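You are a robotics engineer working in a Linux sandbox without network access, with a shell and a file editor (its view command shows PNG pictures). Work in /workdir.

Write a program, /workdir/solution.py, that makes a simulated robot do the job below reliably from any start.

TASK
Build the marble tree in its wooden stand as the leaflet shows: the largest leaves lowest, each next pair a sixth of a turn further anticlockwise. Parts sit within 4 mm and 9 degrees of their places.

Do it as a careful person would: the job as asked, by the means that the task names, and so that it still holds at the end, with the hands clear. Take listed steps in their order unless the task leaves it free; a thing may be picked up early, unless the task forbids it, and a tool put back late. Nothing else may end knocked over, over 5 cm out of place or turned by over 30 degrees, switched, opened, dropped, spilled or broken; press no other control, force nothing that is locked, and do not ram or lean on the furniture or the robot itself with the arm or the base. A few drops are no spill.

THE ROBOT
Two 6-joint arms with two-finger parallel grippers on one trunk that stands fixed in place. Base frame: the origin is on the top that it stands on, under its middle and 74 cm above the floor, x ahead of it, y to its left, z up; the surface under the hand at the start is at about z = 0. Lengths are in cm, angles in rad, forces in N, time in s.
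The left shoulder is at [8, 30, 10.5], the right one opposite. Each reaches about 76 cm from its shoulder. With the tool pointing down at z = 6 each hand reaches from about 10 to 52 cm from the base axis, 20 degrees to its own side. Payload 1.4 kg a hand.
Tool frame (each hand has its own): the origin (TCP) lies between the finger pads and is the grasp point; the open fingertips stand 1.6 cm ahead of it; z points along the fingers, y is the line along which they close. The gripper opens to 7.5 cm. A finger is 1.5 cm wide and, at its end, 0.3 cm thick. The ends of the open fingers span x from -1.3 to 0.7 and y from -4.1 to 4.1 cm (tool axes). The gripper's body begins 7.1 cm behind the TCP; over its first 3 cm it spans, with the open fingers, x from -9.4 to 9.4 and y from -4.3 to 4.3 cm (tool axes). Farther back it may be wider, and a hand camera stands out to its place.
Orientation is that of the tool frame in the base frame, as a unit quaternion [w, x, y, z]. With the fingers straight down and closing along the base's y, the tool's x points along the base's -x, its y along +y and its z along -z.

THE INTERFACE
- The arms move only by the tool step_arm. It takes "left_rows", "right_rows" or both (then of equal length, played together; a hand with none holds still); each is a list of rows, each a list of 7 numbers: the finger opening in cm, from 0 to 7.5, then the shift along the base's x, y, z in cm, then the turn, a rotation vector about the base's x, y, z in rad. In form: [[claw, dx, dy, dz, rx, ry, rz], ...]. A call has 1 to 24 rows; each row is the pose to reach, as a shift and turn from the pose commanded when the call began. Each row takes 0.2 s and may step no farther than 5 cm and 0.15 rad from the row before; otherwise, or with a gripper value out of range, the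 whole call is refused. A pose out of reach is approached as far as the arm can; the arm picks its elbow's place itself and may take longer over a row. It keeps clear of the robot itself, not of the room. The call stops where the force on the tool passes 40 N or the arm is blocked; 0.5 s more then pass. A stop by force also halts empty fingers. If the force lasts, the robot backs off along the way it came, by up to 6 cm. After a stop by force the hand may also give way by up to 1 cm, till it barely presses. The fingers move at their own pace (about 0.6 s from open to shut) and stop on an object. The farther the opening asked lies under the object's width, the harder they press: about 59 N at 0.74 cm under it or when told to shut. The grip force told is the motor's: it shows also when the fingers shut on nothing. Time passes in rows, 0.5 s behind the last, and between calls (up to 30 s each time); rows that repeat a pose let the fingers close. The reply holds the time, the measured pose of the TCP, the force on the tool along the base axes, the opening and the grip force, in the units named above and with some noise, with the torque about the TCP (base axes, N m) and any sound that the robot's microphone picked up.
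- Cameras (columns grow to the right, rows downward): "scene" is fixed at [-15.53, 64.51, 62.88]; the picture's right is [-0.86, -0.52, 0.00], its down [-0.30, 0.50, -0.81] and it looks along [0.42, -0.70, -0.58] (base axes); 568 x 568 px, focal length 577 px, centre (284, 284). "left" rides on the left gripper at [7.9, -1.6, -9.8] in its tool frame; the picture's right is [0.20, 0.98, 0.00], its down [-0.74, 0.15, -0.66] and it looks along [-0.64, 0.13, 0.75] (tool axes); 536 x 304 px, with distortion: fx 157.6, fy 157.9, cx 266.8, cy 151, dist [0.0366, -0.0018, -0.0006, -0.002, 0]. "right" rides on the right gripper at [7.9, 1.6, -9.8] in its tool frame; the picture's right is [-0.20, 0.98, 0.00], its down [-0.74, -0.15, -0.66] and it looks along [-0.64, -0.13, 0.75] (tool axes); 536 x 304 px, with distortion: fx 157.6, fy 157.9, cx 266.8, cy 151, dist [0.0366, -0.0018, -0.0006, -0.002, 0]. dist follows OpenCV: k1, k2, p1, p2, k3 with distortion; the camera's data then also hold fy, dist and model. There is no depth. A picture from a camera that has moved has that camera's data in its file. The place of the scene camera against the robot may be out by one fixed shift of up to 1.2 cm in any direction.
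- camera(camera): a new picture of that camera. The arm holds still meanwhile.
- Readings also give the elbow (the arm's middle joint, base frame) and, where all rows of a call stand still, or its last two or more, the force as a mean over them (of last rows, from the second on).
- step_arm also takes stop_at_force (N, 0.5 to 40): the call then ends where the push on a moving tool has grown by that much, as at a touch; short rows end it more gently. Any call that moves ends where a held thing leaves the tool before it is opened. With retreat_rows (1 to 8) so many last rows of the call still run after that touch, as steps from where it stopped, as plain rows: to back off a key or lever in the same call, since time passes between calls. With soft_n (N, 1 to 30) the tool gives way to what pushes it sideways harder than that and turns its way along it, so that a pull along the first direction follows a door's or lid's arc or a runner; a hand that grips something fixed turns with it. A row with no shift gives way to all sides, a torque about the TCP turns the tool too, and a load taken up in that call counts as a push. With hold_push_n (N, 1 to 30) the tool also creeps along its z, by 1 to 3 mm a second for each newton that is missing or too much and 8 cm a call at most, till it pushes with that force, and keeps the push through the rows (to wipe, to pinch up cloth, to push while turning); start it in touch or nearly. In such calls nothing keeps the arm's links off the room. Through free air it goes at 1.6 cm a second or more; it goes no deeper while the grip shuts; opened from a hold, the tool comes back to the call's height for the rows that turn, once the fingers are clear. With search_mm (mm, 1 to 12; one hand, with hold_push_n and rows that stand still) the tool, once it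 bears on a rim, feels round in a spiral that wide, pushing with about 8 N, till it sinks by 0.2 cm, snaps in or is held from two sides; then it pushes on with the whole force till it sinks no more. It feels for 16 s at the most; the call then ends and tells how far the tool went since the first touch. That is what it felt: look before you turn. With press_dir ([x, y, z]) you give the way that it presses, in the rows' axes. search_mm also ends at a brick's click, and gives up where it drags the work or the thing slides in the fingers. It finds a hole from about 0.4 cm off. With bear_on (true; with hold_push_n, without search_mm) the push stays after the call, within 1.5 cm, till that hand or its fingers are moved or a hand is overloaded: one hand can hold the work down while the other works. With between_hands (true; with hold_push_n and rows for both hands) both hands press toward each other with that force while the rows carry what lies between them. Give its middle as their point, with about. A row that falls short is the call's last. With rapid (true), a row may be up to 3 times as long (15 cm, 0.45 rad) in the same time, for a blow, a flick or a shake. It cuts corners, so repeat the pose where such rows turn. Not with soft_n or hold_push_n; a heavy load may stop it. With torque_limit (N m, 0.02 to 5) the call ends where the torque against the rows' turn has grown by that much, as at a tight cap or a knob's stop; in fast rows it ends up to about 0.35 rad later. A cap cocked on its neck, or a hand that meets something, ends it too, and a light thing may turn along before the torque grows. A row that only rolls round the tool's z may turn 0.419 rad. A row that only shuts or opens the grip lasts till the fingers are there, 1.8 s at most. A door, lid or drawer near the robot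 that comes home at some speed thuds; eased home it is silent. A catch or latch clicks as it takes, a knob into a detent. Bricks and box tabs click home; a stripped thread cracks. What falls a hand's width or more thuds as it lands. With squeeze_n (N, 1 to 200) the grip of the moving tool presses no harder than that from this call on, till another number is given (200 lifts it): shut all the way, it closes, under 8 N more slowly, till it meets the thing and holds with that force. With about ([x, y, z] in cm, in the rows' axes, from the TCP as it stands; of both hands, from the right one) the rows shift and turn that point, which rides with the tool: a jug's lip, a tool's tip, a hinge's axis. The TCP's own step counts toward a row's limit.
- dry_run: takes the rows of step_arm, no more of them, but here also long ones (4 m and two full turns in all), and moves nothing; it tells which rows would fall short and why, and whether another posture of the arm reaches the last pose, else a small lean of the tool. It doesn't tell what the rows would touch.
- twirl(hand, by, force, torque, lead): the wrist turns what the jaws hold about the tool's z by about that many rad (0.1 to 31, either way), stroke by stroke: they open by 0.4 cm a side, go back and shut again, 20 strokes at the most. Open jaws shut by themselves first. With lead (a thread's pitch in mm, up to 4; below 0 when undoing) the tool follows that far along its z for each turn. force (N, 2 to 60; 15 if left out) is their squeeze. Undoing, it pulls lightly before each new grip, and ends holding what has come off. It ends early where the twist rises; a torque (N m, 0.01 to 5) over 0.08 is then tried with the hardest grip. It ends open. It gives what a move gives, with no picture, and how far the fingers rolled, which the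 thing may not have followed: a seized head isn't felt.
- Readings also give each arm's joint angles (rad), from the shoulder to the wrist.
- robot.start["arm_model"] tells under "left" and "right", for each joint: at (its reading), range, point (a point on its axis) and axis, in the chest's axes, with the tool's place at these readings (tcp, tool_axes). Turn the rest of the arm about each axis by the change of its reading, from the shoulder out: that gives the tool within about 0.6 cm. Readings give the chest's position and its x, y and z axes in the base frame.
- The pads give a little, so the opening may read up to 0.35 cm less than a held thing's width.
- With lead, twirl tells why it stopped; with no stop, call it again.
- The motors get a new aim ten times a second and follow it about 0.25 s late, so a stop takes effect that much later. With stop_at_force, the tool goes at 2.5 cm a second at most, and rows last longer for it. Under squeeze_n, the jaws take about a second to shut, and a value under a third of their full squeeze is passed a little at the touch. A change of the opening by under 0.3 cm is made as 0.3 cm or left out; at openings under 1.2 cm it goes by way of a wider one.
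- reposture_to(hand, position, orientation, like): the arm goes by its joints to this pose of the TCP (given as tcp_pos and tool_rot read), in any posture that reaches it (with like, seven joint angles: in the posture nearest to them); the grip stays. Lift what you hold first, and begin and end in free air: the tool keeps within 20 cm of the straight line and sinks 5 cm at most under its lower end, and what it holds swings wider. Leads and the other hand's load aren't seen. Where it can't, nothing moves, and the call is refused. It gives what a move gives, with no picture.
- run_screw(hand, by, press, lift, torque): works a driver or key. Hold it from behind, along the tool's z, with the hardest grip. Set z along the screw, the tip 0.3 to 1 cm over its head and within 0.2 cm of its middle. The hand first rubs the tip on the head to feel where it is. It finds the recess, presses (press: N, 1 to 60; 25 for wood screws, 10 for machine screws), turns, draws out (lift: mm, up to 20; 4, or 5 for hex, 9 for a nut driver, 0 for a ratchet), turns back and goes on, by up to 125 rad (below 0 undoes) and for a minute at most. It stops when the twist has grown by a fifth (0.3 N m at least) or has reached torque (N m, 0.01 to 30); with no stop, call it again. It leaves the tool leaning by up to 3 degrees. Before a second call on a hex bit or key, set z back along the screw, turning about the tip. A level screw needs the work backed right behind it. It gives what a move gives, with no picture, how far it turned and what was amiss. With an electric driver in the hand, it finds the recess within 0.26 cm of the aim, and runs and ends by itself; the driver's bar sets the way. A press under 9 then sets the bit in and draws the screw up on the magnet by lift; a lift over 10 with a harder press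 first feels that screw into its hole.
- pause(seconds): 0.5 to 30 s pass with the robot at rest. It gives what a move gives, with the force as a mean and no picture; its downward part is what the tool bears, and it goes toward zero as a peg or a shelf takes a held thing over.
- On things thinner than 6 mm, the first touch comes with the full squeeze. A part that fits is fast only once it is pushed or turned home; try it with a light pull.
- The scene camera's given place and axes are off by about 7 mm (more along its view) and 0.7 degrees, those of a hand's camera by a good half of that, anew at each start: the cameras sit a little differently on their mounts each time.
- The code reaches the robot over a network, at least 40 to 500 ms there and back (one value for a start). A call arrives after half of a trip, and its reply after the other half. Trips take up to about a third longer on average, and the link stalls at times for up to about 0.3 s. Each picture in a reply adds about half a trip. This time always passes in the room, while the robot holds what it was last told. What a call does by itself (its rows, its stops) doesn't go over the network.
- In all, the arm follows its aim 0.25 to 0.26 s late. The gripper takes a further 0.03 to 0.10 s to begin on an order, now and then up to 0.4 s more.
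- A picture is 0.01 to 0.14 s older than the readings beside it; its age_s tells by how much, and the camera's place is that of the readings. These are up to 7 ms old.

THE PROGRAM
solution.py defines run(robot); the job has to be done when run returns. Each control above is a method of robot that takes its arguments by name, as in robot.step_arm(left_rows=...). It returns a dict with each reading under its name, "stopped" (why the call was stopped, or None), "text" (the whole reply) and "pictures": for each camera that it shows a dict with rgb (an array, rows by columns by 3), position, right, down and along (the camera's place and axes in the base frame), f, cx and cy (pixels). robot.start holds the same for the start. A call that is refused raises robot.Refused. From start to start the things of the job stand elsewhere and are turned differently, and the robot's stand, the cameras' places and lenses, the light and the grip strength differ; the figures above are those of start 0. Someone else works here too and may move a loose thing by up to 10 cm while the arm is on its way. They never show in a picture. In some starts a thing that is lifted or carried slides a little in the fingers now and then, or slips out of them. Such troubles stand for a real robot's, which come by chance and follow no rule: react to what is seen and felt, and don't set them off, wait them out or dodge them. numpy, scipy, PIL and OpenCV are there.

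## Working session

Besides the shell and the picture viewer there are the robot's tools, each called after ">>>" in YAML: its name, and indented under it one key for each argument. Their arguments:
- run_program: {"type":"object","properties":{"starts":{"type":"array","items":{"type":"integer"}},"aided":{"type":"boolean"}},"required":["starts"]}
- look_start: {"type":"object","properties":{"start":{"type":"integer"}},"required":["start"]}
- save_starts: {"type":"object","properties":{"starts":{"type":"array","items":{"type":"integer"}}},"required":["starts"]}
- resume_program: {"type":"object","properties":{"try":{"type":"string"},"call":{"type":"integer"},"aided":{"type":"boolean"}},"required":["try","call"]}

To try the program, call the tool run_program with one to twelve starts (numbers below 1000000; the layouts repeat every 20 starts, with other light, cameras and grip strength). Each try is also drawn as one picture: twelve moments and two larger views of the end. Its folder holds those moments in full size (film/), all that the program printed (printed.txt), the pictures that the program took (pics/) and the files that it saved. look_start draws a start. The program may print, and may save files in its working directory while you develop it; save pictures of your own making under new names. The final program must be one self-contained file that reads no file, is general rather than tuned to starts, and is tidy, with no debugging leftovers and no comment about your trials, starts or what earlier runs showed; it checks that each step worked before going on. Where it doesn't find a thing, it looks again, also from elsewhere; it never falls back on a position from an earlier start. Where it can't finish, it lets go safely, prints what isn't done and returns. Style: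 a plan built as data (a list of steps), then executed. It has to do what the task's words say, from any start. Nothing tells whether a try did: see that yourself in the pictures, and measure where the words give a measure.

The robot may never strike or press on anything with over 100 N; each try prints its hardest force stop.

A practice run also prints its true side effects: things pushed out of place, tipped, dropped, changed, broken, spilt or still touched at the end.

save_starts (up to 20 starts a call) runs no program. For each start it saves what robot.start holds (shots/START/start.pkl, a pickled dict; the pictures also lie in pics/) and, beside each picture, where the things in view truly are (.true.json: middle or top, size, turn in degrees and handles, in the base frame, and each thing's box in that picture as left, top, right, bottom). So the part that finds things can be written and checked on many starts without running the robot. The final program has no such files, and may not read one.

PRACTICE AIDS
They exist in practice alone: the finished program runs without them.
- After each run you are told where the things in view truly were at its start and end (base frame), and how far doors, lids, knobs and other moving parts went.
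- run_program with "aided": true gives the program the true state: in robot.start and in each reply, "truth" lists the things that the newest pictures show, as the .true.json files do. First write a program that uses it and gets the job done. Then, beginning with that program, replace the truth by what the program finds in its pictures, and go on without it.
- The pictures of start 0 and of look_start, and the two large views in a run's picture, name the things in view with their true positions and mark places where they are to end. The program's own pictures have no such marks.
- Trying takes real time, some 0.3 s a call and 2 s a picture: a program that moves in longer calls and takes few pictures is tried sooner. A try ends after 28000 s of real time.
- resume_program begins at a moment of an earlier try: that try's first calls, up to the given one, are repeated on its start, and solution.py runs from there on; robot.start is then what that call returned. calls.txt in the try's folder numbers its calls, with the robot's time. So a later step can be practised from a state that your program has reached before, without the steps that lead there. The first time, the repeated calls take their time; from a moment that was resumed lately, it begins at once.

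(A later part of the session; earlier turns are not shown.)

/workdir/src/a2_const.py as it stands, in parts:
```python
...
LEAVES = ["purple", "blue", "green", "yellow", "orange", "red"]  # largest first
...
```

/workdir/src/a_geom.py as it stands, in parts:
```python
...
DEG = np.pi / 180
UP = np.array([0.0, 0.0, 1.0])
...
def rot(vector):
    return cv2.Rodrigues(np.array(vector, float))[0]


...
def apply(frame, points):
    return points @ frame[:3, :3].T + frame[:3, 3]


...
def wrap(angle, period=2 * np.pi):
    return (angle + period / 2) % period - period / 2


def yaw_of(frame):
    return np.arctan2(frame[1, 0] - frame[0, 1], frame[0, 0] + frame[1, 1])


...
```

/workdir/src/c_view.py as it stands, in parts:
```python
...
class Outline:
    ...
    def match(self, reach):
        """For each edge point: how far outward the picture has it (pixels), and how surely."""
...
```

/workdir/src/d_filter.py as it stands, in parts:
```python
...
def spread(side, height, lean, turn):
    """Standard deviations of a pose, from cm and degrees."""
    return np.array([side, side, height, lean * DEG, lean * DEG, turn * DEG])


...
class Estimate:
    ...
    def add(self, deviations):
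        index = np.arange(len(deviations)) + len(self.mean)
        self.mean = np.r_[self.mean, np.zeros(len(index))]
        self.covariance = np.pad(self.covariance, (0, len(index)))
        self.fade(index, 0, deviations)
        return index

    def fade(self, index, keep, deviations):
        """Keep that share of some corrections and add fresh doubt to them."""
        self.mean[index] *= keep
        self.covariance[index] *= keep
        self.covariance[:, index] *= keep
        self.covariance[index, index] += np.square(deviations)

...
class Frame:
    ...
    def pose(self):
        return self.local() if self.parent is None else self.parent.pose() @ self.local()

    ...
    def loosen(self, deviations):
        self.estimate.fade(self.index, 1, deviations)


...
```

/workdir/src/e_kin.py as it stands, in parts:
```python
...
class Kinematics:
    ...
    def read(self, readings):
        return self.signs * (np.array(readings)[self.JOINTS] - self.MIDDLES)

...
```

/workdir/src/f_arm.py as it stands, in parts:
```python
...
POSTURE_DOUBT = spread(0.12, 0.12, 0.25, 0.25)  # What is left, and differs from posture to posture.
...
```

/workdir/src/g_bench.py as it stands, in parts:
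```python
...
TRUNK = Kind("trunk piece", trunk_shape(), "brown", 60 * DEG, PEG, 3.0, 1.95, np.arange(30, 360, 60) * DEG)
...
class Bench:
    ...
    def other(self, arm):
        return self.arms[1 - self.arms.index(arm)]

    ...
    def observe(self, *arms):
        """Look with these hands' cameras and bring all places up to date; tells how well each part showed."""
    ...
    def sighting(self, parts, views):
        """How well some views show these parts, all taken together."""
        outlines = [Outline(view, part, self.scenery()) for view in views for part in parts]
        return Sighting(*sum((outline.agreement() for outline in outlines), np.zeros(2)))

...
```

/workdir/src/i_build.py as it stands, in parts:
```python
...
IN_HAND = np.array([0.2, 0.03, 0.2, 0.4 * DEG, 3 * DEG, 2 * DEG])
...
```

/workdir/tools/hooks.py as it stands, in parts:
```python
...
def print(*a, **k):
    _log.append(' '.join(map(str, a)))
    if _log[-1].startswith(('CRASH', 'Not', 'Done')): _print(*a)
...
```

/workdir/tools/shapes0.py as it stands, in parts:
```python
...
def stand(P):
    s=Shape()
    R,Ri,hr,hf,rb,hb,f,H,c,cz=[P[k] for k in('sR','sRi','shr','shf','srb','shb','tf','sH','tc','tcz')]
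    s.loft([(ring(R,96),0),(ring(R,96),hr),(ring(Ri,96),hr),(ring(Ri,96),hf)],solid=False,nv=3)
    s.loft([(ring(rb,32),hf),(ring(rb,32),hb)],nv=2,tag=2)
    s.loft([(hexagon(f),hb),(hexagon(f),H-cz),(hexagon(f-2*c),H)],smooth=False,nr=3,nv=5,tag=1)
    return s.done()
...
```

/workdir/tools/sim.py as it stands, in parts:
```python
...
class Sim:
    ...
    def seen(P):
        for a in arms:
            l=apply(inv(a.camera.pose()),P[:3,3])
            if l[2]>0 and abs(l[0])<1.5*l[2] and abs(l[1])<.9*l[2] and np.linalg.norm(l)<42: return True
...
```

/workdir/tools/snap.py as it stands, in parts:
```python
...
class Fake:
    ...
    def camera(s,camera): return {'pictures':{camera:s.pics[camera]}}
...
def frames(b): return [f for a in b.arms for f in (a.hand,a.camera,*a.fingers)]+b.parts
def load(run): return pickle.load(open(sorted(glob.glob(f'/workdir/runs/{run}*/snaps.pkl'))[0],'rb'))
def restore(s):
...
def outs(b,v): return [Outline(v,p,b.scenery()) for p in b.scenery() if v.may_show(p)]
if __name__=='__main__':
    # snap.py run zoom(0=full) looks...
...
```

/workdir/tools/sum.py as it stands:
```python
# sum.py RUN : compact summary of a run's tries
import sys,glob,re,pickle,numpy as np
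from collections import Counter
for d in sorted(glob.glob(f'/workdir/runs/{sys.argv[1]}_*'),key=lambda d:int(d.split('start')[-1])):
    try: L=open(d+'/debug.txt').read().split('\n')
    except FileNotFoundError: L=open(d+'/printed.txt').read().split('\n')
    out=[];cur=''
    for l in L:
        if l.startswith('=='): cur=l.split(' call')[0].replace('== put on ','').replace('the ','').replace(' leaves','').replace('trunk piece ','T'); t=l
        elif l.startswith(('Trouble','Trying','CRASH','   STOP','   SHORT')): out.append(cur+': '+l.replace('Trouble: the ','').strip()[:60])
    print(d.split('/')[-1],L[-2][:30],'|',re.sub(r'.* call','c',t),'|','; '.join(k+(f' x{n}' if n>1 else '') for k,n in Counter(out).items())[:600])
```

>>> run_program:
  starts: [0,1,2,5,6,7,8,9,10,12]
  aided: true

```text
start 0: the program ran to its end; ended at 1314 s after 623 calls; force stops 0; side effects: none; picture: runs/022_start0/film.png
truly, at the start (base frame, cm): tree stand middle [28.9, -9.1, 1.4], turned -83.0 degrees; trunk piece middle [23.6, -27.4, 2.3], turned -86.0 degrees; purple leaf pair middle [30.8, 14.2, 1.0], turned -88.0 degrees; trunk piece middle [23.5, -33.6, 2.3], turned -105.0 degrees; blue leaf pair middle [22.2, 26.4, 1.0], turned -81.0 degrees; trunk piece middle [23.4, -39.8, 2.3], turned -69.0 degrees; green leaf pair middle [37.5, 28.2, 1.0], turned -90.0 degrees; trunk piece middle [29.8, -27.5, 2.3], turned -82.0 degrees; yellow leaf pair middle [38.7, 13.0, 1.0], turned -79.0 degrees; trunk piece middle [29.7, -33.7, 2.3], turned -97.0 degrees; orange leaf pair middle [23.3, 11.2, 1.0], turned -92.0 degrees; trunk piece middle [29.6, -39.9, 2.3], turned -74.0 degrees; red leaf pair middle [29.6, 29.4, 1.0], turned -77.0 degrees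; pink bud middle [35.9, -33.8, 2.5], turned -81.0 degrees; marble tree leaflet middle [52.1, -26.2, 13.3], turned -90.0 degrees; trunk tray middle [29.7, -33.7, 0.5], turned -91.0 degrees
truly, at the end (base frame, cm): tree stand middle [28.9, -9.1, 1.4], turned -83.0 degrees; trunk piece middle [22.3, -5.9, 2.4], turned -165.0 degrees; purple leaf pair middle [28.9, -9.0, 3.6], turned -83.0 degrees; blue leaf pair middle [28.9, -9.0, 6.2], turned 157.0 degrees; trunk piece middle [28.9, -9.1, 8.6], turned 97.0 degrees; green leaf pair middle [28.9, -9.1, 8.7], turned -143.0 degrees; trunk piece middle [29.0, -9.1, 13.8], turned -23.0 degrees; yellow leaf pair middle [29.0, -9.1, 11.3], turned -83.0 degrees; trunk piece middle [28.9, -9.0, 6.0], turned -23.0 degrees; orange leaf pair middle [29.0, -9.1, 13.9], turned 158.0 degrees; trunk piece middle [28.9, -9.1, 11.2], turned 37.0 degrees; red leaf pair middle [29.7, 29.4, 1.0], turned -78.0 degrees; pink bud middle [35.9, -33.8, 2.5], turned -81.0 degrees; trunk tray middle [29.7, -33.7, 0.5], turned -91.0 degrees; leaf tray middle [30.4, 20.3, 0.5], turned -86.0 degrees; marble tree leaflet middle [52.1, -26.2, 13.3], turned -90.0 degrees
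Not done: put on trunk piece 6, put on the red leaves, put on the bud, clear the hands

start 1: the program ran to its end; ended at 511 s after 303 calls; force stops 0; side effects: none; picture: runs/022_start1/film.png
truly, at the start (base frame, cm): tree stand middle [27.6, -9.1, 1.4], turned -94.0 degrees; trunk piece middle [26.3, -27.4, 2.3], turned -84.0 degrees; purple leaf pair middle [29.7, 13.9, 1.0], turned -95.0 degrees; trunk piece middle [26.4, -33.6, 2.3], turned -103.0 degrees; blue leaf pair middle [22.4, 26.9, 1.0], turned -88.0 degrees; trunk piece middle [26.5, -39.8, 2.3], turned -67.0 degrees; green leaf pair middle [37.8, 27.0, 1.0], turned -97.0 degrees; trunk piece middle [32.5, -27.3, 2.3], turned -80.0 degrees; yellow leaf pair middle [37.3, 11.8, 1.0], turned -86.0 degrees; trunk piece middle [32.6, -33.5, 2.3], turned -95.0 degrees; orange leaf pair middle [21.9, 11.7, 1.0], turned -99.0 degrees; trunk piece middle [32.7, -39.7, 2.3], turned -72.0 degrees; red leaf pair middle [30.2, 29.0, 1.0], turned -84.0 degrees; pink bud middle [38.8, -33.4, 2.5], turned -79.0 degrees; trunk tray middle [32.6, -33.5, 0.5], turned -89.0 degrees; leaf tray middle [29.9, 19.9, 0.5], turned -92.0 degrees
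truly, at the end (base frame, cm): tree stand middle [27.6, -9.1, 1.4], turned -94.0 degrees; trunk piece middle [27.6, -9.1, 3.4], turned 26.0 degrees; purple leaf pair middle [27.6, -9.2, 3.6], turned -94.0 degrees; trunk piece middle [34.1, -7.2, 3.1], turned 79.0 degrees; blue leaf pair middle [27.6, -9.2, 6.2], turned 146.0 degrees; trunk piece middle [27.6, -9.2, 6.0], turned 26.0 degrees; green leaf pair middle [27.6, -9.2, 8.7], turned -154.0 degrees; trunk piece middle [27.6, -9.2, 13.8], turned -34.0 degrees; yellow leaf pair middle [27.6, -9.2, 11.3], turned -94.0 degrees; trunk piece middle [27.6, -9.2, 8.6], turned -34.0 degrees; orange leaf pair middle [27.6, -9.2, 13.9], turned 146.0 degrees; trunk piece middle [27.6, -9.2, 11.2], turned 26.0 degrees; red leaf pair middle [30.2, 29.0, 1.0], turned -84.0 degrees; pink bud middle [38.8, -33.4, 2.5], turned -79.0 degrees; trunk tray middle [32.6, -33.5, 0.5], turned -89.0 degrees; leaf tray middle [29.9, 19.9, 0.5], turned -92.0 degrees
Not done: put on trunk piece 6, put on the red leaves, put on the bud, clear the hands

start 2: the program ran to its end; ended at 843 s after 499 calls; force stops 0; side effects: none; picture: runs/022_start2/film.png
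truly, at the start (base frame, cm): tree stand middle [28.0, -7.6, 1.4], turned -95.0 degrees; trunk piece middle [25.9, -25.0, 2.3], turned -95.0 degrees; purple leaf pair middle [30.1, 14.8, 1.0], turned -97.0 degrees; trunk piece middle [24.9, -31.1, 2.3], turned -114.0 degrees; blue leaf pair middle [23.2, 28.1, 1.0], turned -90.0 degrees; trunk piece middle [23.8, -37.2, 2.3], turned -78.0 degrees; green leaf pair middle [38.6, 27.7, 1.0], turned -99.0 degrees; trunk piece middle [32.1, -26.0, 2.3], turned -91.0 degrees; yellow leaf pair middle [37.7, 12.5, 1.0], turned -88.0 degrees; trunk piece middle [31.0, -32.1, 2.3], turned -106.0 degrees; orange leaf pair middle [22.3, 12.9, 1.0], turned -101.0 degrees; trunk piece middle [29.9, -38.2, 2.3], turned -83.0 degrees; red leaf pair middle [31.0, 30.0, 1.0], turned -86.0 degrees; pink bud middle [37.1, -33.2, 2.5], turned -90.0 degrees; trunk tray middle [31.0, -32.1, 0.5], turned -100.0 degrees; leaf tray middle [30.5, 20.9, 0.5], turned -94.0 degrees
truly, at the end (base frame, cm): tree stand middle [28.0, -7.6, 1.4], turned -95.0 degrees; purple leaf pair middle [28.0, -7.7, 3.6], turned -95.0 degrees; blue leaf pair middle [28.0, -7.7, 6.2], turned 145.0 degrees; green leaf pair middle [28.1, -7.7, 8.7], turned -155.0 degrees; trunk piece middle [28.1, -7.7, 16.4], turned -35.0 degrees; yellow leaf pair middle [28.0, -7.7, 11.3], turned -95.0 degrees; trunk piece middle [28.1, -7.7, 11.2], turned -35.0 degrees; orange leaf pair middle [28.1, -7.7, 13.9], turned 145.0 degrees; trunk piece middle [28.1, -7.7, 13.8], turned 25.0 degrees; red leaf pair middle [28.1, -7.7, 16.5], turned -155.0 degrees; pink bud middle [28.1, -7.7, 19.2], turned -34.0 degrees; trunk tray middle [31.0, -32.1, 0.5], turned -100.0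 degrees; leaf tray middle [30.5, 20.9, 0.5], turned -94.0 degrees; yellow t-shirt middle [37.4, -60.8, 3.6], its own corners (two of the hem, then the upper outer ends) [[37.0, -52.9, 0.5], [37.8, -60.1, 0.5], [27.6, -65.7, 0.5], [45.1, -55.3, 0.5]], the middle of its top edge [35.1, -69.2, 0.9], 20% lying open; shirt basket middle [36.5, -60.5, 4.5], turned 180.0 degrees; marble tree leaflet middle [58.7, -20.7, 13.3], turned -93.0 degrees
Done: the marble tree is built.

start 5: the program ran to its end; ended at 852 s after 441 calls; force stops 0; side effects: none; picture: runs/022_start5/film.png
truly, at the start (base frame, cm): tree stand middle [24.6, -13.8, 1.4], turned -83.0 degrees; trunk piece middle [16.6, -34.3, 2.3], turned -71.0 degrees; purple leaf pair middle [25.3, 8.9, 1.0], turned -89.0 degrees; trunk piece middle [18.1, -40.3, 2.3], turned -90.0 degrees; blue leaf pair middle [16.7, 21.1, 1.0], turned -82.0 degrees; trunk piece middle [19.6, -46.3, 2.3], turned -54.0 degrees; green leaf pair middle [32.1, 22.8, 1.0], turned -91.0 degrees; trunk piece middle [22.6, -32.7, 2.3], turned -67.0 degrees; yellow leaf pair middle [33.1, 7.6, 1.0], turned -80.0 degrees; trunk piece middle [24.1, -38.7, 2.3], turned -82.0 degrees; orange leaf pair middle [17.8, 6.0, 1.0], turned -93.0 degrees; trunk piece middle [25.7, -44.7, 2.3], turned -59.0 degrees; red leaf pair middle [24.3, 24.1, 1.0], turned -78.0 degrees; pink bud middle [30.1, -37.2, 2.5], turned -66.0 degrees; trunk tray middle [24.1, -38.7, 0.5], turned -76.0 degrees; shirt basket middle [31.5, -65.5, 4.5], turned 180.0 degrees
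truly, at the end (base frame, cm): tree stand middle [24.6, -13.8, 1.4], turned -83.0 degrees; trunk piece middle [24.6, -13.8, 16.4], turned -84.0 degrees; purple leaf pair middle [24.6, -13.8, 3.6], turned -83.0 degrees; blue leaf pair middle [24.6, -13.8, 6.2], turned 157.0 degrees; green leaf pair middle [24.6, -13.8, 8.7], turned -143.0 degrees; trunk piece middle [24.6, -13.8, 8.6], turned 37.0 degrees; yellow leaf pair middle [24.6, -13.8, 11.3], turned -84.0 degrees; trunk piece middle [24.6, -13.8, 13.8], turned 36.0 degrees; orange leaf pair middle [24.6, -13.8, 13.9], turned 157.0 degrees; red leaf pair middle [24.6, -13.8, 16.5], turned -143.0 degrees; pink bud middle [24.6, -13.8, 19.2], turned -25.0 degrees; trunk tray middle [24.1, -38.7, 0.5], turned -76.0 degrees; leaf tray middle [24.9, 15.0, 0.5], turned -86.0 degrees; marble tree leaflet middle [52.8, -27.4, 13.3], turned -78.0 degrees; yellow t-shirt middle [32.4, -65.8, 3.6], its own corners (two of the hem, then the upper outer ends) [[32.0, -57.9, 0.5], [32.8, -65.1, 0.5], [22.6, -70.7, 0.5], [40.1, -60.3, 0.5]], the middle of its top edge [30.1, -74.2, 0.9], 20% lying open; shirt basket middle [31.5, -65.5, 4.5], turned 180.0 degrees
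Done: the marble tree is built.

start 6: the program ran to its end; ended at 665 s after 420 calls; force stops 0; side effects: none; picture: runs/022_start6/film.png
truly, at the start (base frame, cm): tree stand middle [32.3, -9.0, 1.4], turned -94.0 degrees; trunk piece middle [21.7, -30.1, 2.3], turned -84.0 degrees; purple leaf pair middle [29.8, 13.3, 1.0], turned -95.0 degrees; trunk piece middle [21.8, -36.3, 2.3], turned -103.0 degrees; blue leaf pair middle [22.6, 26.4, 1.0], turned -88.0 degrees; trunk piece middle [21.9, -42.5, 2.3], turned -67.0 degrees; green leaf pair middle [38.0, 26.4, 1.0], turned -97.0 degrees; trunk piece middle [27.9, -30.0, 2.3], turned -80.0 degrees; yellow leaf pair middle [37.4, 11.2, 1.0], turned -86.0 degrees; trunk piece middle [28.0, -36.2, 2.3], turned -95.0 degrees; orange leaf pair middle [22.0, 11.2, 1.0], turned -99.0 degrees; trunk piece middle [28.1, -42.4, 2.3], turned -72.0 degrees; red leaf pair middle [30.4, 28.5, 1.0], turned -84.0 degrees; pink bud middle [34.2, -36.1, 2.5], turned -79.0 degrees; trunk tray middle [28.0, -36.2, 0.5], turned -89.0 degrees; leaf tray middle [30.0, 19.4, 0.5], turned -92.0 degrees
truly, at the end (base frame, cm): tree stand middle [32.3, -9.0, 1.4], turned -94.0 degrees; trunk piece middle [32.4, -9.0, 6.0], turned 27.0 degrees; purple leaf pair middle [32.4, -9.0, 3.6], turned -93.0 degrees; trunk piece middle [32.3, -9.0, 3.4], turned 25.0 degrees; blue leaf pair middle [32.4, -8.9, 6.2], turned 147.0 degrees; trunk piece middle [32.4, -9.0, 13.8], turned 88.0 degrees; green leaf pair middle [32.4, -9.0, 8.7], turned -153.0 degrees; trunk piece middle [32.4, -9.0, 8.6], turned -33.0 degrees; yellow leaf pair middle [32.4, -9.0, 11.3], turned -92.0 degrees; orange leaf pair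 middle [32.4, -9.0, 13.9], turned 148.0 degrees; trunk piece middle [32.4, -9.0, 16.4], turned 28.0 degrees; red leaf pair middle [32.4, -9.0, 16.5], turned -152.0 degrees; pink bud middle [32.4, -9.0, 19.2], turned -33.0 degrees; trunk tray middle [28.0, -36.2, 0.5], turned -89.0 degrees; leaf tray middle [30.0, 19.4, 0.5], turned -92.0 degrees; shirt basket middle [36.5, -60.5, 4.5], turned 180.0 degrees
Done: the marble tree is built.

start 7: the program ran to its end; ended at 1361 s after 826 calls; force stops 0; side effects: none; picture: runs/022_start7/film.png
truly, at the start (base frame, cm): tree stand middle [32.2, -6.8, 1.4], turned -94.0 degrees; trunk piece middle [21.8, -29.6, 2.3], turned -77.0 degrees; purple leaf pair middle [31.0, 13.9, 1.0], turned -93.0 degrees; trunk piece middle [22.6, -35.8, 2.3], turned -96.0 degrees; blue leaf pair middle [23.3, 26.7, 1.0], turned -86.0 degrees; trunk piece middle [23.4, -41.9, 2.3], turned -60.0 degrees; green leaf pair middle [38.7, 27.3, 1.0], turned -95.0 degrees; trunk piece middle [27.9, -28.8, 2.3], turned -73.0 degrees; yellow leaf pair middle [38.7, 12.1, 1.0], turned -84.0 degrees; trunk piece middle [28.8, -35.0, 2.3], turned -88.0 degrees; orange leaf pair middle [23.3, 11.5, 1.0], turned -97.0 degrees; trunk piece middle [29.6, -41.1, 2.3], turned -65.0 degrees; red leaf pair middle [31.0, 29.1, 1.0], turned -82.0 degrees; pink bud middle [34.9, -34.1, 2.5], turned -72.0 degrees; trunk tray middle [28.8, -35.0, 0.5], turned -82.0 degrees; marble tree leaflet middle [56.5, -23.5, 13.3], turned -92.0 degrees
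truly, at the end (base frame, cm): tree stand middle [32.2, -6.8, 1.4], turned -94.0 degrees; purple leaf pair middle [32.2, -6.8, 3.6], turned -94.0 degrees; trunk piece middle [32.2, -6.8, 6.0], turned 26.0 degrees; blue leaf pair middle [32.2, -6.8, 6.2], turned 146.0 degrees; trunk piece middle [32.2, -6.9, 13.8], turned 86.0 degrees; green leaf pair middle [32.2, -6.8, 8.7], turned -154.0 degrees; trunk piece middle [32.2, -6.8, 8.6], turned -34.0 degrees; yellow leaf pair middle [32.2, -6.9, 11.3], turned -94.0 degrees; trunk piece middle [32.2, -6.8, 11.2], turned -34.0 degrees; orange leaf pair middle [32.2, -6.9, 13.9], turned 146.0 degrees; trunk piece middle [32.2, -6.9, 16.4], turned 26.0 degrees; red leaf pair middle [32.2, -6.9, 16.5], turned -155.0 degrees; pink bud middle [32.2, -6.9, 19.2], turned -35.0 degrees; trunk tray middle [28.8, -35.0, 0.5], turned -82.0 degrees; leaf tray middle [31.0, 20.0, 0.5], turned -90.0 degrees; shirt basket middle [36.5, -60.5, 4.5], turned 180.0 degrees
Done: the marble tree is built.

start 8: the program ran to its end; ended at 801 s after 440 calls; force stops 0; side effects: none; picture: runs/022_start8/film.png
truly, at the start (base frame, cm): tree stand middle [34.1, -10.7, 1.4], turned -91.0 degrees; trunk piece middle [25.6, -27.0, 2.3], turned -97.0 degrees; purple leaf pair middle [30.3, 14.8, 1.0], turned -100.0 degrees; trunk piece middle [24.3, -33.1, 2.3], turned -116.0 degrees; blue leaf pair middle [24.1, 28.4, 1.0], turned -93.0 degrees; trunk piece middle [23.0, -39.2, 2.3], turned -80.0 degrees; green leaf pair middle [39.5, 27.3, 1.0], turned -102.0 degrees; trunk piece middle [31.7, -28.3, 2.3], turned -93.0 degrees; yellow leaf pair middle [37.8, 12.2, 1.0], turned -91.0 degrees; trunk piece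 middle [30.4, -34.4, 2.3], turned -108.0 degrees; orange leaf pair middle [22.4, 13.3, 1.0], turned -104.0 degrees; trunk piece middle [29.1, -40.5, 2.3], turned -85.0 degrees; red leaf pair middle [32.1, 29.9, 1.0], turned -89.0 degrees; pink bud middle [36.4, -35.7, 2.5], turned -92.0 degrees; trunk tray middle [30.4, -34.4, 0.5], turned -102.0 degrees; leaf tray middle [31.0, 20.9, 0.5], turned -97.0 degrees
truly, at the end (base frame, cm): tree stand middle [34.1, -10.7, 1.4], turned -91.0 degrees; trunk piece middle [34.1, -10.7, 6.0], turned -31.0 degrees; purple leaf pair middle [34.1, -10.7, 3.6], turned -91.0 degrees; trunk piece middle [34.1, -10.7, 3.4], turned -91.0 degrees; blue leaf pair middle [34.1, -10.7, 6.2], turned 147.0 degrees; trunk piece middle [34.1, -10.7, 8.6], turned 29.0 degrees; green leaf pair middle [34.1, -10.7, 8.7], turned -151.0 degrees; trunk piece middle [34.1, -10.7, 13.8], turned -30.0 degrees; yellow leaf pair middle [34.1, -10.7, 11.3], turned -90.0 degrees; trunk piece middle [34.1, -10.7, 11.2], turned -31.0 degrees; orange leaf pair middle [34.2, -10.7, 13.9], turned 150.0 degrees; trunk piece middle [34.2, -10.7, 16.4], turned 30.0 degrees; red leaf pair middle [34.1, -10.7, 16.5], turned -151.0 degrees; pink bud middle [34.2, -10.7, 19.2], turned -30.0 degrees; trunk tray middle [30.4, -34.4, 0.5], turned -102.0 degrees; leaf tray middle [31.0, 20.9, 0.5], turned -97.0 degrees
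Done: the marble tree is built.

start 9: the program ran to its end; ended at 731 s after 435 calls; force stops 0; side effects: none; picture: runs/022_start9/film.png
truly, at the start (base frame, cm): tree stand middle [30.0, -3.4, 1.4], turned -80.0 degrees; trunk piece middle [24.3, -22.0, 2.3], turned -96.0 degrees; purple leaf pair middle [31.0, 18.9, 1.0], turned -93.0 degrees; trunk piece middle [23.2, -28.1, 2.3], turned -115.0 degrees; blue leaf pair middle [23.3, 31.7, 1.0], turned -86.0 degrees; trunk piece middle [22.0, -34.2, 2.3], turned -79.0 degrees; green leaf pair middle [38.7, 32.3, 1.0], turned -95.0 degrees; trunk piece middle [30.4, -23.2, 2.3], turned -92.0 degrees; yellow leaf pair middle [38.7, 17.1, 1.0], turned -84.0 degrees; trunk piece middle [29.2, -29.3, 2.3], turned -107.0 degrees; orange leaf pair middle [23.3, 16.5, 1.0], turned -97.0 degrees; trunk piece middle [28.1, -35.4, 2.3], turned -84.0 degrees; red leaf pair middle [31.0, 34.1, 1.0], turned -82.0 degrees; pink bud middle [35.3, -30.5, 2.5], turned -91.0 degrees; leaf tray middle [31.0, 25.0, 0.5], turned -90.0 degrees; trunk tray middle [29.2, -29.3, 0.5], turned -101.0 degrees
truly, at the end (base frame, cm): tree stand middle [30.0, -3.4, 1.4], turned -80.0 degrees; purple leaf pair middle [30.0, -3.4, 3.6], turned -80.0 degrees; blue leaf pair middle [30.1, -3.4, 6.2], turned 160.0 degrees; green leaf pair middle [30.1, -3.4, 8.7], turned -140.0 degrees; trunk piece middle [30.1, -3.5, 16.4], turned -20.0 degrees; yellow leaf pair middle [30.1, -3.4, 11.3], turned -80.0 degrees; trunk piece middle [30.1, -3.4, 13.8], turned -20.0 degrees; orange leaf pair middle [30.1, -3.5, 13.9], turned -20.0 degrees; red leaf pair middle [30.1, -3.5, 16.5], turned -139.0 degrees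; pink bud middle [30.1, -3.5, 19.2], turned -20.0 degrees; trunk tray middle [29.2, -29.3, 0.5], turned -101.0 degrees; leaf tray middle [31.0, 25.0, 0.5], turned -90.0 degrees; yellow t-shirt middle [37.4, -55.8, 3.6], its own corners (two of the hem, then the upper outer ends) [[37.0, -47.9, 0.5], [37.8, -55.1, 0.5], [27.6, -60.7, 0.5], [45.1, -50.3, 0.5]], the middle of its top edge [35.1, -64.2, 0.9], 20% lying open; shirt basket middle [36.5, -55.5, 4.5], turned 180.0 degrees; marble tree leaflet middle [57.4, -9.9, 13.3], turned -81.0 degrees
Done: the marble tree is built.

start 10: the program ran to its end; ended at 405 s after 202 calls; force stops 0; side effects: tree blue is still touched; picture: runs/022_start10/film.png
truly, at the start (base frame, cm): tree stand middle [21.5, -8.4, 1.4], turned -7.0 degrees; trunk piece middle [22.2, -27.1, 2.3], turned -85.0 degrees; purple leaf pair middle [25.7, 14.8, 1.0], turned -92.0 degrees; trunk piece middle [22.3, -33.3, 2.3], turned -104.0 degrees; blue leaf pair middle [17.8, 27.5, 1.0], turned -85.0 degrees; trunk piece middle [22.3, -39.5, 2.3], turned -68.0 degrees; green leaf pair middle [33.2, 28.4, 1.0], turned -94.0 degrees; trunk piece middle [28.4, -27.1, 2.3], turned -81.0 degrees; yellow leaf pair middle [33.4, 13.2, 1.0], turned -83.0 degrees; trunk piece middle [28.5, -33.3, 2.3], turned -96.0 degrees; orange leaf pair middle [18.0, 12.3, 1.0], turned -96.0 degrees; trunk piece middle [28.5, -39.5, 2.3], turned -73.0 degrees; red leaf pair middle [25.5, 30.0, 1.0], turned -81.0 degrees; pink bud middle [34.7, -33.3, 2.5], turned -80.0 degrees; trunk tray middle [28.5, -33.3, 0.5], turned -90.0 degrees; leaf tray middle [25.6, 20.9, 0.5], turned -89.0 degrees
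truly, at the end (base frame, cm): tree stand middle [21.5, -8.4, 1.4], turned -7.0 degrees; trunk piece middle [21.5, -8.4, 3.5], turned -67.0 degrees; purple leaf pair middle [21.5, -8.4, 3.6], turned 174.0 degrees; trunk piece middle [21.5, -8.4, 6.1], turned 54.0 degrees; blue leaf pair middle [21.8, -9.1, 10.9], turned -127.0 degrees; trunk piece middle [22.3, -39.5, 2.3], turned -68.0 degrees; green leaf pair middle [33.2, 28.4, 1.0], turned -94.0 degrees; trunk piece middle [28.4, -27.1, 2.3], turned -81.0 degrees; yellow leaf pair middle [33.4, 13.2, 1.0], turned -83.0 degrees; trunk piece middle [28.5, -33.3, 2.3], turned -96.0 degrees; orange leaf pair middle [18.0, 12.3, 1.0], turned -96.0 degrees; trunk piece middle [28.5, -39.5, 2.3], turned -73.0 degrees; red leaf pair middle [25.5, 30.0, 1.0], turned -81.0 degrees; pink bud middle [34.7, -33.3, 2.5], turned -80.0 degrees; trunk tray middle [28.5, -33.3, 0.5], turned -90.0 degrees; marble tree leaflet middle [52.9, -12.5, 13.3], turned -93.0 degrees
Not done: put on the blue leaves, put on trunk piece 3, put on the green leaves, put on trunk piece 4, put on the yellow leaves, put on trunk piece 5, put on the orange leaves, put on trunk piece 6, put on the red leaves, put on the bud, clear the hands

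start 12: the program ran to its end; ended at 867 s after 518 calls; force stops 0; side effects: none; picture: runs/022_start12/film.png
truly, at the start (base frame, cm): tree stand middle [32.0, -9.6, 1.4], turned -179.0 degrees; trunk piece middle [27.2, -30.0, 2.3], turned -88.0 degrees; purple leaf pair middle [29.4, 13.5, 1.0], turned -101.0 degrees; trunk piece middle [26.8, -36.1, 2.3], turned -107.0 degrees; blue leaf pair middle [23.6, 27.3, 1.0], turned -94.0 degrees; trunk piece middle [26.5, -42.3, 2.3], turned -71.0 degrees; green leaf pair middle [38.9, 25.6, 1.0], turned -103.0 degrees; trunk piece middle [33.3, -30.3, 2.3], turned -84.0 degrees; yellow leaf pair middle [36.7, 10.6, 1.0], turned -92.0 degrees; trunk piece middle [33.0, -36.5, 2.3], turned -99.0 degrees; orange leaf pair middle [21.4, 12.2, 1.0], turned -105.0 degrees; trunk piece middle [32.7, -42.7, 2.3], turned -76.0 degrees; red leaf pair middle [31.6, 28.5, 1.0], turned -90.0 degrees; pink bud middle [39.2, -36.8, 2.5], turned -83.0 degrees; trunk tray middle [33.0, -36.5, 0.5], turned -93.0 degrees; marble tree leaflet middle [57.3, -23.9, 13.3], turned -92.0 degrees
truly, at the end (base frame, cm): tree stand middle [32.0, -9.6, 1.4], turned -179.0 degrees; trunk piece middle [32.0, -9.6, 3.4], turned 1.0 degrees; purple leaf pair middle [32.0, -9.6, 3.6], turned -179.0 degrees; trunk piece middle [32.0, -9.6, 6.0], turned -59.0 degrees; blue leaf pair middle [32.0, -9.7, 6.2], turned -119.0 degrees; trunk piece middle [32.0, -9.7, 8.6], turned 1.0 degrees; green leaf pair middle [32.0, -9.7, 8.7], turned 121.0 degrees; trunk piece middle [32.0, -9.7, 11.2], turned -59.0 degrees; yellow leaf pair middle [32.0, -9.7, 11.3], turned -179.0 degrees; trunk piece middle [32.0, -9.7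, 13.8], turned -59.0 degrees; orange leaf pair middle [32.0, -9.7, 13.9], turned -119.0 degrees; trunk piece middle [32.0, -9.7, 16.4], turned 1.0 degrees; red leaf pair middle [32.1, -9.7, 16.5], turned 121.0 degrees; pink bud middle [32.0, -9.7, 19.2], turned -59.0 degrees; trunk tray middle [33.0, -36.5, 0.5], turned -93.0 degrees; leaf tray middle [30.3, 19.5, 0.5], turned -98.0 degrees
Done: the marble tree is built.
```

```bash
cd /workdir; python3 tools/sum.py 022
```

```text
022_start0 Not done: put on trunk piece 6 | c622 t=1308.6 real=1918 | T1: STOP 29 stopped in row 4 (right hand): the held thing left t; T1: part has slipped out of the fingers.; blue: tree does not show where it was.; green: green leaf pair does not show in the fingers.; T6: trunk piece is not where it was seen.; T6: trunk piece was not found. x8
022_start1 Not done: put on trunk piece 6 | c302 t=483.6 real=826 | T1: STOP 22 stopped in row 14 (right hand): the held thing left ; T1: part has slipped out of the fingers.; T6: trunk piece is not where it was seen.; T6: Trouble: no hand can take the trunk piece to the tree. x8
022_start2 Done: the marble tree is built | c497 t=834.0 real=1410 | == measure stand: stand is not where it was seen.; purple: purple leaf pair does not show in the fingers. x2; purple: SHORT 59 out of reach, approached as far as the arm can: row; purple: arm fell short.; T2: tree does not show where it was.; blue: tree does not show where it was.; bud: tree does not show where it was.
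022_start5 Done: the marble tree is built | c439 t=842.0 real=1361 | T3: Trouble: there is no viewpoint. x3; green: SHORT 200 out of reach, approached as far as the arm can: ro; green: Trying another viewpoint: the arm fell short. x3; green: Trying another viewpoint: there is no free way.; green: SHORT 201 out of reach, approached as far as the arm can: ro; green: SHORT 202 out of reach, approached as far as the arm can: ro; yellow: Trying another viewpoint: there is no free way.; yellow: SHORT 257 out of reach, approached as far as the arm can: ro; yellow: Trying another viewpoint: the arm fell short. x3; yellow: SHORT 258 out of reach, approached as far as th
022_start6 Done: the marble tree is built | c418 t=656.5 real=1136 | T1: Trying another viewpoint: there is no free way.; green: green leaf pair does not show in the fingers.; red: STOP 354 stopped in row 6 (left hand): the held thing left t; red: part has slipped out of the fingers.; red: SHORT 367 out of reach, approached as far as the arm can: ro; red: Trying another viewpoint: the arm fell short.
022_start7 Done: the marble tree is built | c824 t=1352.0 real=2239 | T1: tree does not show where it was. x3; T2: tree does not show where it was. x2; blue: blue leaf pair does not go onto the peg.; green: green leaf pair does not show in the fingers. x3; green: tree does not show where it was.; T4: tree does not show where it was. x2; yellow: tree does not show where it was.; T6: tree does not show where it was.; bud: tree does not show where it was.; bud: bud does not show in the fingers.
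022_start8 Done: the marble tree is built | c438 t=790.6 real=1338 | T1: tree does not show where it was.; green: tree does not show where it was.; T6: tree does not show where it was.
022_start9 Done: the marble tree is built | c433 t=721.0 real=1207 | == measure stand: stand is not where it was seen.; T1: tree does not show where it was.; T1: Trouble: there is no viewpoint.; blue: tree does not show where it was.
022_start10 Not done: put on the blue leav | c202 t=405.1 real=589 | blue: blue leaf pair does not go onto the peg.; blue: Trouble: there is no free way. x8; == clear hands: Trouble: there is no free way. x9
022_start12 Done: the marble tree is built | c516 t=857.8 real=1445 | purple: purple leaf pair does not show in the fingers.; T3: tree does not show where it was. x2; green: tree does not show where it was.
```

```bash
cd /workdir && sed -n '/== put on the blue/,$p' runs/022_start10/debug.txt | grep -v -E "settle" | cut -c1-175 | head -48
```

```text
== put on the blue leaves call123 t=244.5 real=331
  move left cost 3.07 at [17.67 27.77  0.39] tilt 8 heading -165 to [25.63 15.12  0.4 ]
  look#28 call126 l blu0.99 gre0.98 red0.97
      ABS [-0.13  0.27 -0.    0.49  0.39  0.  ]
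  look#29 call128 l blu1.00 gre0.99 red0.98
      ABS [-0.12  0.27 -0.    0.49  0.44  0.  ]
    grasp call130 miss [ 0.04  0.04 -0.01] [-0.14 -0.34 -0.02] lead [-0.08 -0.08 -0.23] F [0.0, 1.2, 1.3] w 3.74
  move left cost 0.50 at [25.68 15.17  0.4 ] tilt 25 heading -120 to [21.67 -8.16  5.61]
  look#30 call140 l sta0.44 pur0.76 blu1.00 gre0.95 yel1.00 ora0.98 red0.85 tru0.95 tru0.90
      ABS [-0.04  0.26  0.    0.73  0.37  0.  ]
  look#31 call142 l sta0.31 pur0.82 blu0.98 gre0.95 yel0.99 ora0.92 red0.83 tru0.77 tru0.94
      ABS [-0.04  0.26 -0.    0.72  0.48  0.  ]
    grasp call144 miss [ 0.07  0.02 -0.08] [-0.18 -0.34 -0.12] lead [-0.14 -0.02 -0.43] F [0.5, 0.4, 1.2] w 3.76
  look#32 call152 lr sta0.69 pur0.70 blu0.96 ora0.88 bud0.94 tru0.80 tru0.68 tru1.00 tru0.95 tru0.77 |303/314 262/365 101/109 180/219
      REL [-0.13  0.12  0.17 -0.19] lean [0.61 1.  ] host [0.6  0.36 0.  ]
  look#33 call159 lr sta0.69 pur0.61 blu0.93 ora0.77 bud0.95 tru0.74 tru0.65 tru0.96 tru0.88 tru0.86 |305/314 222/357 88/107 163/215
      REL [-0.08  0.16  0.09 -0.26] lean [0.08 0.  ] host [0.55 0.41 0.  ]
    line_up call159 miss [-0.04  0.04  0.09] [-0.2  -0.26 -0.1 ] lead [ 0.11 -0.09 -0.32] F [-0.3, 0.1, 0.4] w 2.7
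    go call160 miss [0.37 0.01 2.37] [-0.12 -1.53 -0.03] lead [ 0.11 -0.09 -0.32] F [0.7, -0.2, 7.1] w 2.7
    go call161 miss [ 0.46 -0.    2.36] [ 0.31 -1.87 -0.41] lead [ 0.11 -0.09 -0.32] F [1.3, 0.1, 4.8] w 2.7
    go call162 miss [ 0.55 -0.04  2.38] [-0.02 -2.23 -0.46] lead [ 0.11 -0.09 -0.32] F [0.1, 0.8, 6.3] w 2.7
    put_on call162 miss [ 0.55 -0.04  2.38] [-0.02 -2.23 -0.46] lead [ 0.11 -0.09 -0.32] F [0.1, 0.8, 6.3] w 2.7
  look#34 call166 lr sta0.68 pur0.63 blu0.90 ora0.52 bud0.96 tru0.78 tru0.67 tru0.99 tru0.93 tru0.84 |299/314 232/340 77/98 173/225
      REL [-0.14  0.19  0.19  0.5 ] lean [0.45 0.  ] host [-0.25  0.52  0.  ]
  look#35 call173 lr sta0.64 pur0.68 blu0.92 ora0.33 bud0.95 tru0.79 tru0.65 tru0.99 tru0.86 tru0.85 |297/314 253/359 98/114 154/208
      REL [-0.18  0.23  0.22  0.54] lean [0.23 0.  ] host [-0.24  0.57  0.  ]
    line_up call173 miss [-0.06 -0.06 -0.18] [-0.15 -0.31 -0.25] lead [ 0.08 -0.06 -0.35] F [0.3, 0.0, 0.2] w 2.7
  look#36 call180 lr sta0.49 pur0.65 blu0.93 ora0.18 bud0.95 tru0.79 tru0.63 tru0.97 tru0.85 tru0.78 |301/314 276/360 96/115 125/208
      REL [-0.12  0.19  0.12  0.42] lean [0.3 0. ] host [-0.26  0.62  0.  ]
    line_up call180 miss [-0.09  0.02 -0.18] [-0.29 -0.23 -0.4 ] lead [ 0.06 -0.1  -0.25] F [0.3, -0.3, 0.3] w 2.7
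  look#37 call184 lr sta0.49 pur0.64 blu0.89 ora0.11 bud0.94 tru0.83 tru0.65 tru1.00 tru0.88 tru0.78 |299/314 270/352 75/107 127/214
      REL [-0.19  0.21  0.14  0.4 ] lean [0.17 0.  ] host [-0.24  0.66  0.  ]
    line_up call184 miss [0.   0.01 0.04] [-0.25 -0.42 -0.42] lead [ 0.1  -0.07 -0.43] F [0.1, -0.4, 0.5] w 2.7
    go call185 miss [ 0.52 -0.01  2.37] [-0.15 -1.66  0.02] lead [ 0.1  -0.07 -0.43] F [0.1, 0.2, 7.2] w 2.7
    go call186 miss [ 0.59 -0.02  2.37] [ 0.36 -2.26 -0.58] lead [ 0.1  -0.07 -0.43] F [-0.1, 1.0, 5.8] w 2.7
    go call187 miss [ 0.69 -0.05  2.4 ] [ 0.04 -2.59 -0.65] lead [ 0.1  -0.07 -0.43] F [0.6, 0.8, 5.3] w 2.7
    put_on call187 miss [ 0.69 -0.05  2.4 ] [ 0.04 -2.59 -0.65] lead [ 0.1  -0.07 -0.43] F [0.6, 0.8, 5.3] w 2.7
  look#38 call191 lr sta0.49 pur0.63 blu0.93 ora0.13 bud0.96 tru0.83 tru0.62 tru0.99 tru0.88 tru0.78 |302/314 262/349 81/99 133/224
      REL [-0.17  0.26  0.21  0.38] lean [1.97 1.  ] host [-0.13  0.74  0.  ]
  look#39 call198 lr sta0.50 pur0.65 blu0.91 ora0.22 bud0.93 tru0.83 tru0.62 tru1.00 tru0.86 tru0.80 |299/313 274/353 88/112 124/212
      REL [-0.17  0.24  0.2  -0.54] lean [1.15 0.  ] host [0.81 0.77 0.  ]
    line_up call198 miss [-0.04  0.04 -0.1 ] [-0.2   0.46 -0.34] lead [ 0.1  -0.08 -0.  ] F [0.0, -0.2, -0.1] w 2.7
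    go call199 miss [ 0.5  -0.02  2.43] [-0.12 -1.68 -0.37] lead [ 0.1  -0.08 -0.  ] F [0.1, 0.3, 5.3] w 2.7
    go call200 miss [ 0.57 -0.05  2.45] [ 0.37 -1.95 -0.56] lead [ 0.1  -0.08 -0.  ] F [-0.4, 1.2, 3.9] w 2.7
    go call201 miss [ 0.63 -0.07  2.46] [-0.18 -2.16 -0.61] lead [ 0.1  -0.08 -0.  ] F [1.1, 0.2, 3.3] w 2.7
    put_on call201 miss [ 0.63 -0.07  2.46] [-0.18 -2.16 -0.61] lead [ 0.1  -0.08 -0.  ] F [1.1, 0.2, 3.3] w 2.7
Trouble: the blue leaf pair does not go onto the peg.
Trouble: there is no free way.
```

```bash
cd /workdir && cat tools/s4.py | head -20; python3 tools/snap.py 022_start10 4 33 37
```

```text
from snap import *
# s4.py zoom run:look ...   crops round the peg
z=float(sys.argv[1]); ims=[]
for a in sys.argv[2:]:
    r,i=a.split(':'); S=load(r); b,arms,T=restore(S[int(i)]); s=b.observe(*arms)
    print(a,' '.join(f'{p.kind.name[:3] if p.kind else "f"}{v.confirmed:.0f}/{v.expected:.0f}' for p,v in s.items() if v.expected>0))
    held=[a.held for a in b.arms if a.held]
    for v in b.views:
        c=v.project((held[0].pose()[:3,3] if held else apply(b.tree[-1].pose(),2*UP)))
        ims.append(draw(v,outs(b,v),c,(320/z,170/z),z))
sheet(ims,'view/a.png',2)
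33 sta96/139 pur261/429 blu394/422 ora101/131 bud76/80 tru76/103 tru81/125 tru108/113 tru126/144 tru50/58 tru0/18 f73/78 f100/117 f70/111 f116/172
37 sta68/138 pur271/422 blu375/422 ora14/131 bud76/80 tru85/103 tru82/125 tru112/112 tru127/144 tru45/58 tru2/18 f75/78 f85/117 f69/109 f121/172
```

View /workdir/view/a.png

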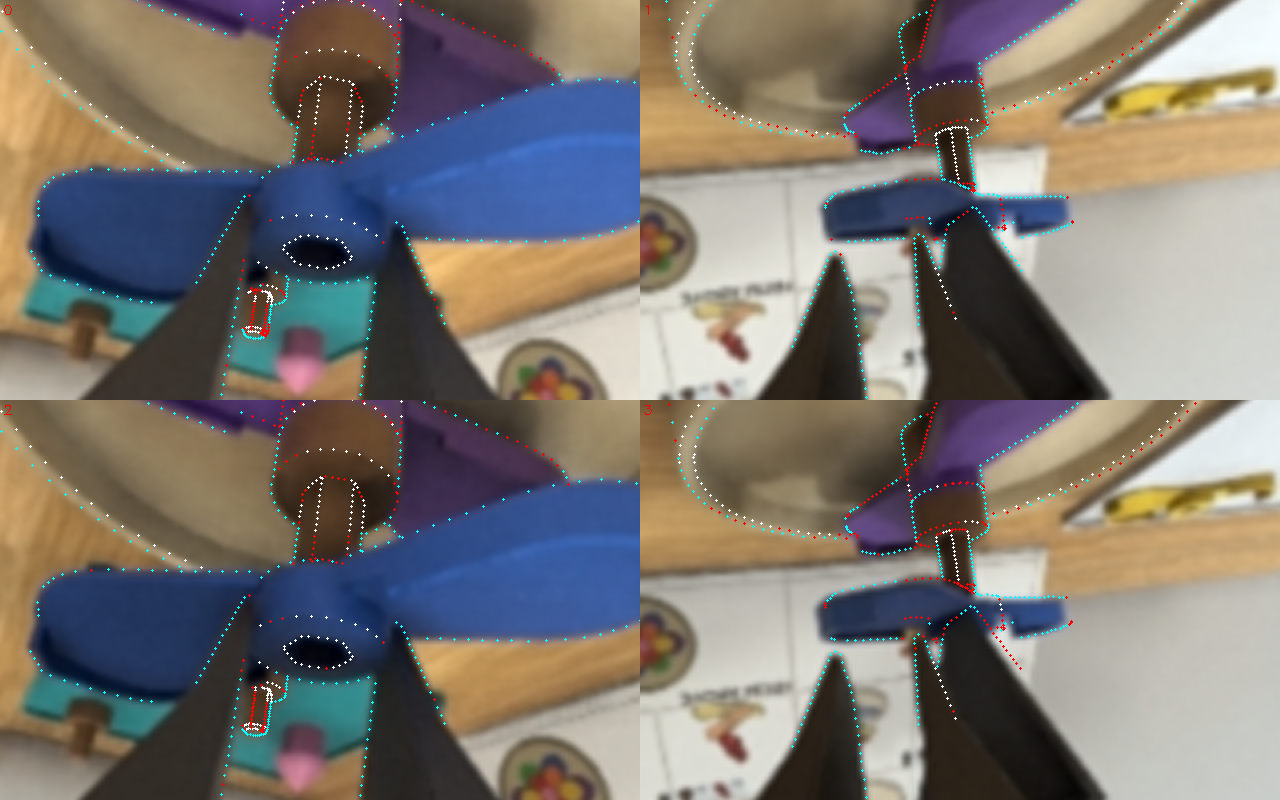

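```bash
cd /workdir && cat > tools/rel.py <<'E'
# rel.py make RUN.. | rel.py [variant code]  : relative error held-vs-host on replayed line-up looks
from snap import *
import re,os,dev,multiprocessing as mp
def true_of(p,T):
    name={'stand':'tree stand','bud':'pink bud'}.get(p.kind.name,p.kind.name); c=apply(p.pose(),p.shape.points[:,2].max()/2*UP)
    t=min([t for t in T if t['name']==name],key=lambda t:np.linalg.norm(c-t['centre']),default=None)
    if t is None or np.linalg.norm(c-t['centre'])>2.5: return None
    return np.r_[c-t['centre'],wrap(yaw_of(p.pose())/DEG-t['yaw'],p.kind.symmetry/DEG),t['tilt']]
def one(item):
    tag,s=item; b,arms,T=restore(s); arm=[a for a in b.arms if a.held][0]; p=arm.held; host=[q for q in b.tree if q.colour not in LEAVES][-1]; out=[]
    def err():
        e1,e0=true_of(p,T),true_of(host,T)
        if e1 is None or e0 is None: return np.full(4,np.nan)
        h=np.arctan2(-arm.hand.pose()[0,1],arm.hand.pose()[1,1]); return np.r_[(e1-e0)[:3]@rot(UP*h),(e1-e0)[3]]
    out.append(err())
    for a in b.arms: b.estimate.fade(a.hand.index[-6:],1,POSTURE_DOUBT)
    b.stand.loosen(spread(.1,0,0,.7)); p.loosen(IN_HAND*[1,.3,1,.5,1,.1 if p.kind is TRUNK else 1])
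    for k in range(2): look(b,arms,p,host)
    out.append(err()); w=b.views[b.arms.index(b.other(arm))]
    sg=[b.sighting([p],[v]) for v in (b.views[b.arms.index(arm)],w)]+[b.sighting(b.tree[-2:],[w])]
    return tag,np.r_[out[0],out[1],np.linalg.norm(w.camera.pose()[:3,3]-p.pose()[:3,3]),[x.confirmed/max(1,x.expected) for x in sg]]
def look(b,arms,p,host): b.observe(*arms)
if __name__=='__main__':
    if sys.argv[1]=='make':
        items=[]
        for r in sys.argv[2:]:
            for d in sorted(glob.glob(f'runs/{r}_*')):
                S=pickle.load(open(d+'/snaps.pkl','rb')); L=open(d+'/debug.txt').read().split('\n'); last=None; seen=set(); step=None
                for l in L:
                    if l.startswith('=='): step=l.split(' call')[0][10:]
                    m=re.match(r'  look#(\d+) call\d+ lr',l)
                    if m: last=int(m.group(1))
                    if l.startswith('    go ') and step not in seen: seen.add(step); items.append((f'{d[5:]}:{last} {step}',S[last]))
        pickle.dump(items,open('view/rel.pkl','wb')); print(len(items)); sys.exit()
    exec(sys.argv[1]); items=pickle.load(open('view/rel.pkl','rb'))[::int(os.environ.get('STEP',1))]
    with mp.Pool(2) as P: R=P.map(one,items,4)
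    pickle.dump(R,open('view/relres.pkl','wb')); A=np.array([r for _,r in R]); kinds=np.array(['trunk' if 'trunk' in t else 'bud' if 'bud' in t else 'leaf' for t,_ in R]); ok=np.isfinite(A).all(1)
    for k in ('trunk','leaf','bud'):
        a=A[ok&(kinds==k)]; h=np.hypot(a[:,4],a[:,5])
        print(k,len(a),'mean',a[:,4:8].mean(0),'sd',a[:,4:8].std(0),'|h| 50/90/max',np.percentile(h,[50,90,100]),'>.14:',(h>.14).sum(),'(was',(np.hypot(a[:,0],a[:,1])>.14).sum(),') seen10%',np.percentile(a[:,9:],10,axis=0))
    w=np.argsort(-np.nan_to_num(np.hypot(A[:,4],A[:,5])))[:int(os.environ.get('N',0))]
    for i in w: print(R[i][0],R[i][1][4:])
E
python3 tools/rel.py make 022; python3 -c "
import pickle;s=pickle.load(open('/workdir/view/rel.pkl','rb'))[3][1];print(s['pics'][0][2][0])"; export OMP_NUM_THREADS=1 OPENBLAS_NUM_THREADS=1; time N=8 python3 tools/rel.py "pass"
```

```text
115
{'name': 'tree stand', 'centre': [28.9, -9.1, 1.4], 'size': [19.0, 19.3, 2.7], 'yaw': -83.0, 'tilt': 0, 'foot_top_z': [0.0, 2.7]}
trunk 54 mean [-0.   -0.01  0.04 -0.55] sd [0.05 0.04 0.05 0.87] |h| 50/90/max [0.06 0.09 0.12] >.14: 0 (was 0 ) seen10% [0.86 0.79 0.69]
leaf 54 mean [-0.03  0.01  0.04  0.4 ] sd [0.06 0.05 0.04 0.68] |h| 50/90/max [0.07 0.12 0.19] >.14: 4 (was 4 ) seen10% [0.8  0.7  0.79]
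bud 7 mean [0.   0.02 0.06 0.52] sd [0.04 0.06 0.03 0.5 ] |h| 50/90/max [0.06 0.11 0.12] >.14: 0 (was 2 ) seen10% [0.87 0.93 0.89]
022_start10:33 the blue leaves [-0.19 -0.02  0.09 -0.53 25.02  0.98  0.82  0.76]
022_start0:54 the yellow leaves [-0.16 -0.08 -0.01 -0.66 22.32  0.88  0.96  0.83]
022_start12:84 the red leaves [-0.14 -0.06  0.08  0.62 21.75  0.96  0.92  0.93]
022_start5:53 the yellow leaves [-0.13  0.05  0.02 -0.23 25.38  0.92  0.92  0.88]
022_start1:15 the purple leaves [-0.02  0.12  0.07  0.37 22.05  0.8   0.79  0.93]
022_start9:14 trunk piece 1 [-0.12  0.    0.   -1.05 25.07  0.87  0.98  0.75]
022_start9:39 trunk piece 3 [-0.05  0.11  0.08 -0.98 22.22  0.87  0.84  0.84]
022_start6:57 the orange leaves [-0.08  0.08  0.03  0.91 22.13  1.    0.83  0.85]
real	1m30.578s
user	2m53.538s
sys	0m1.437s
```

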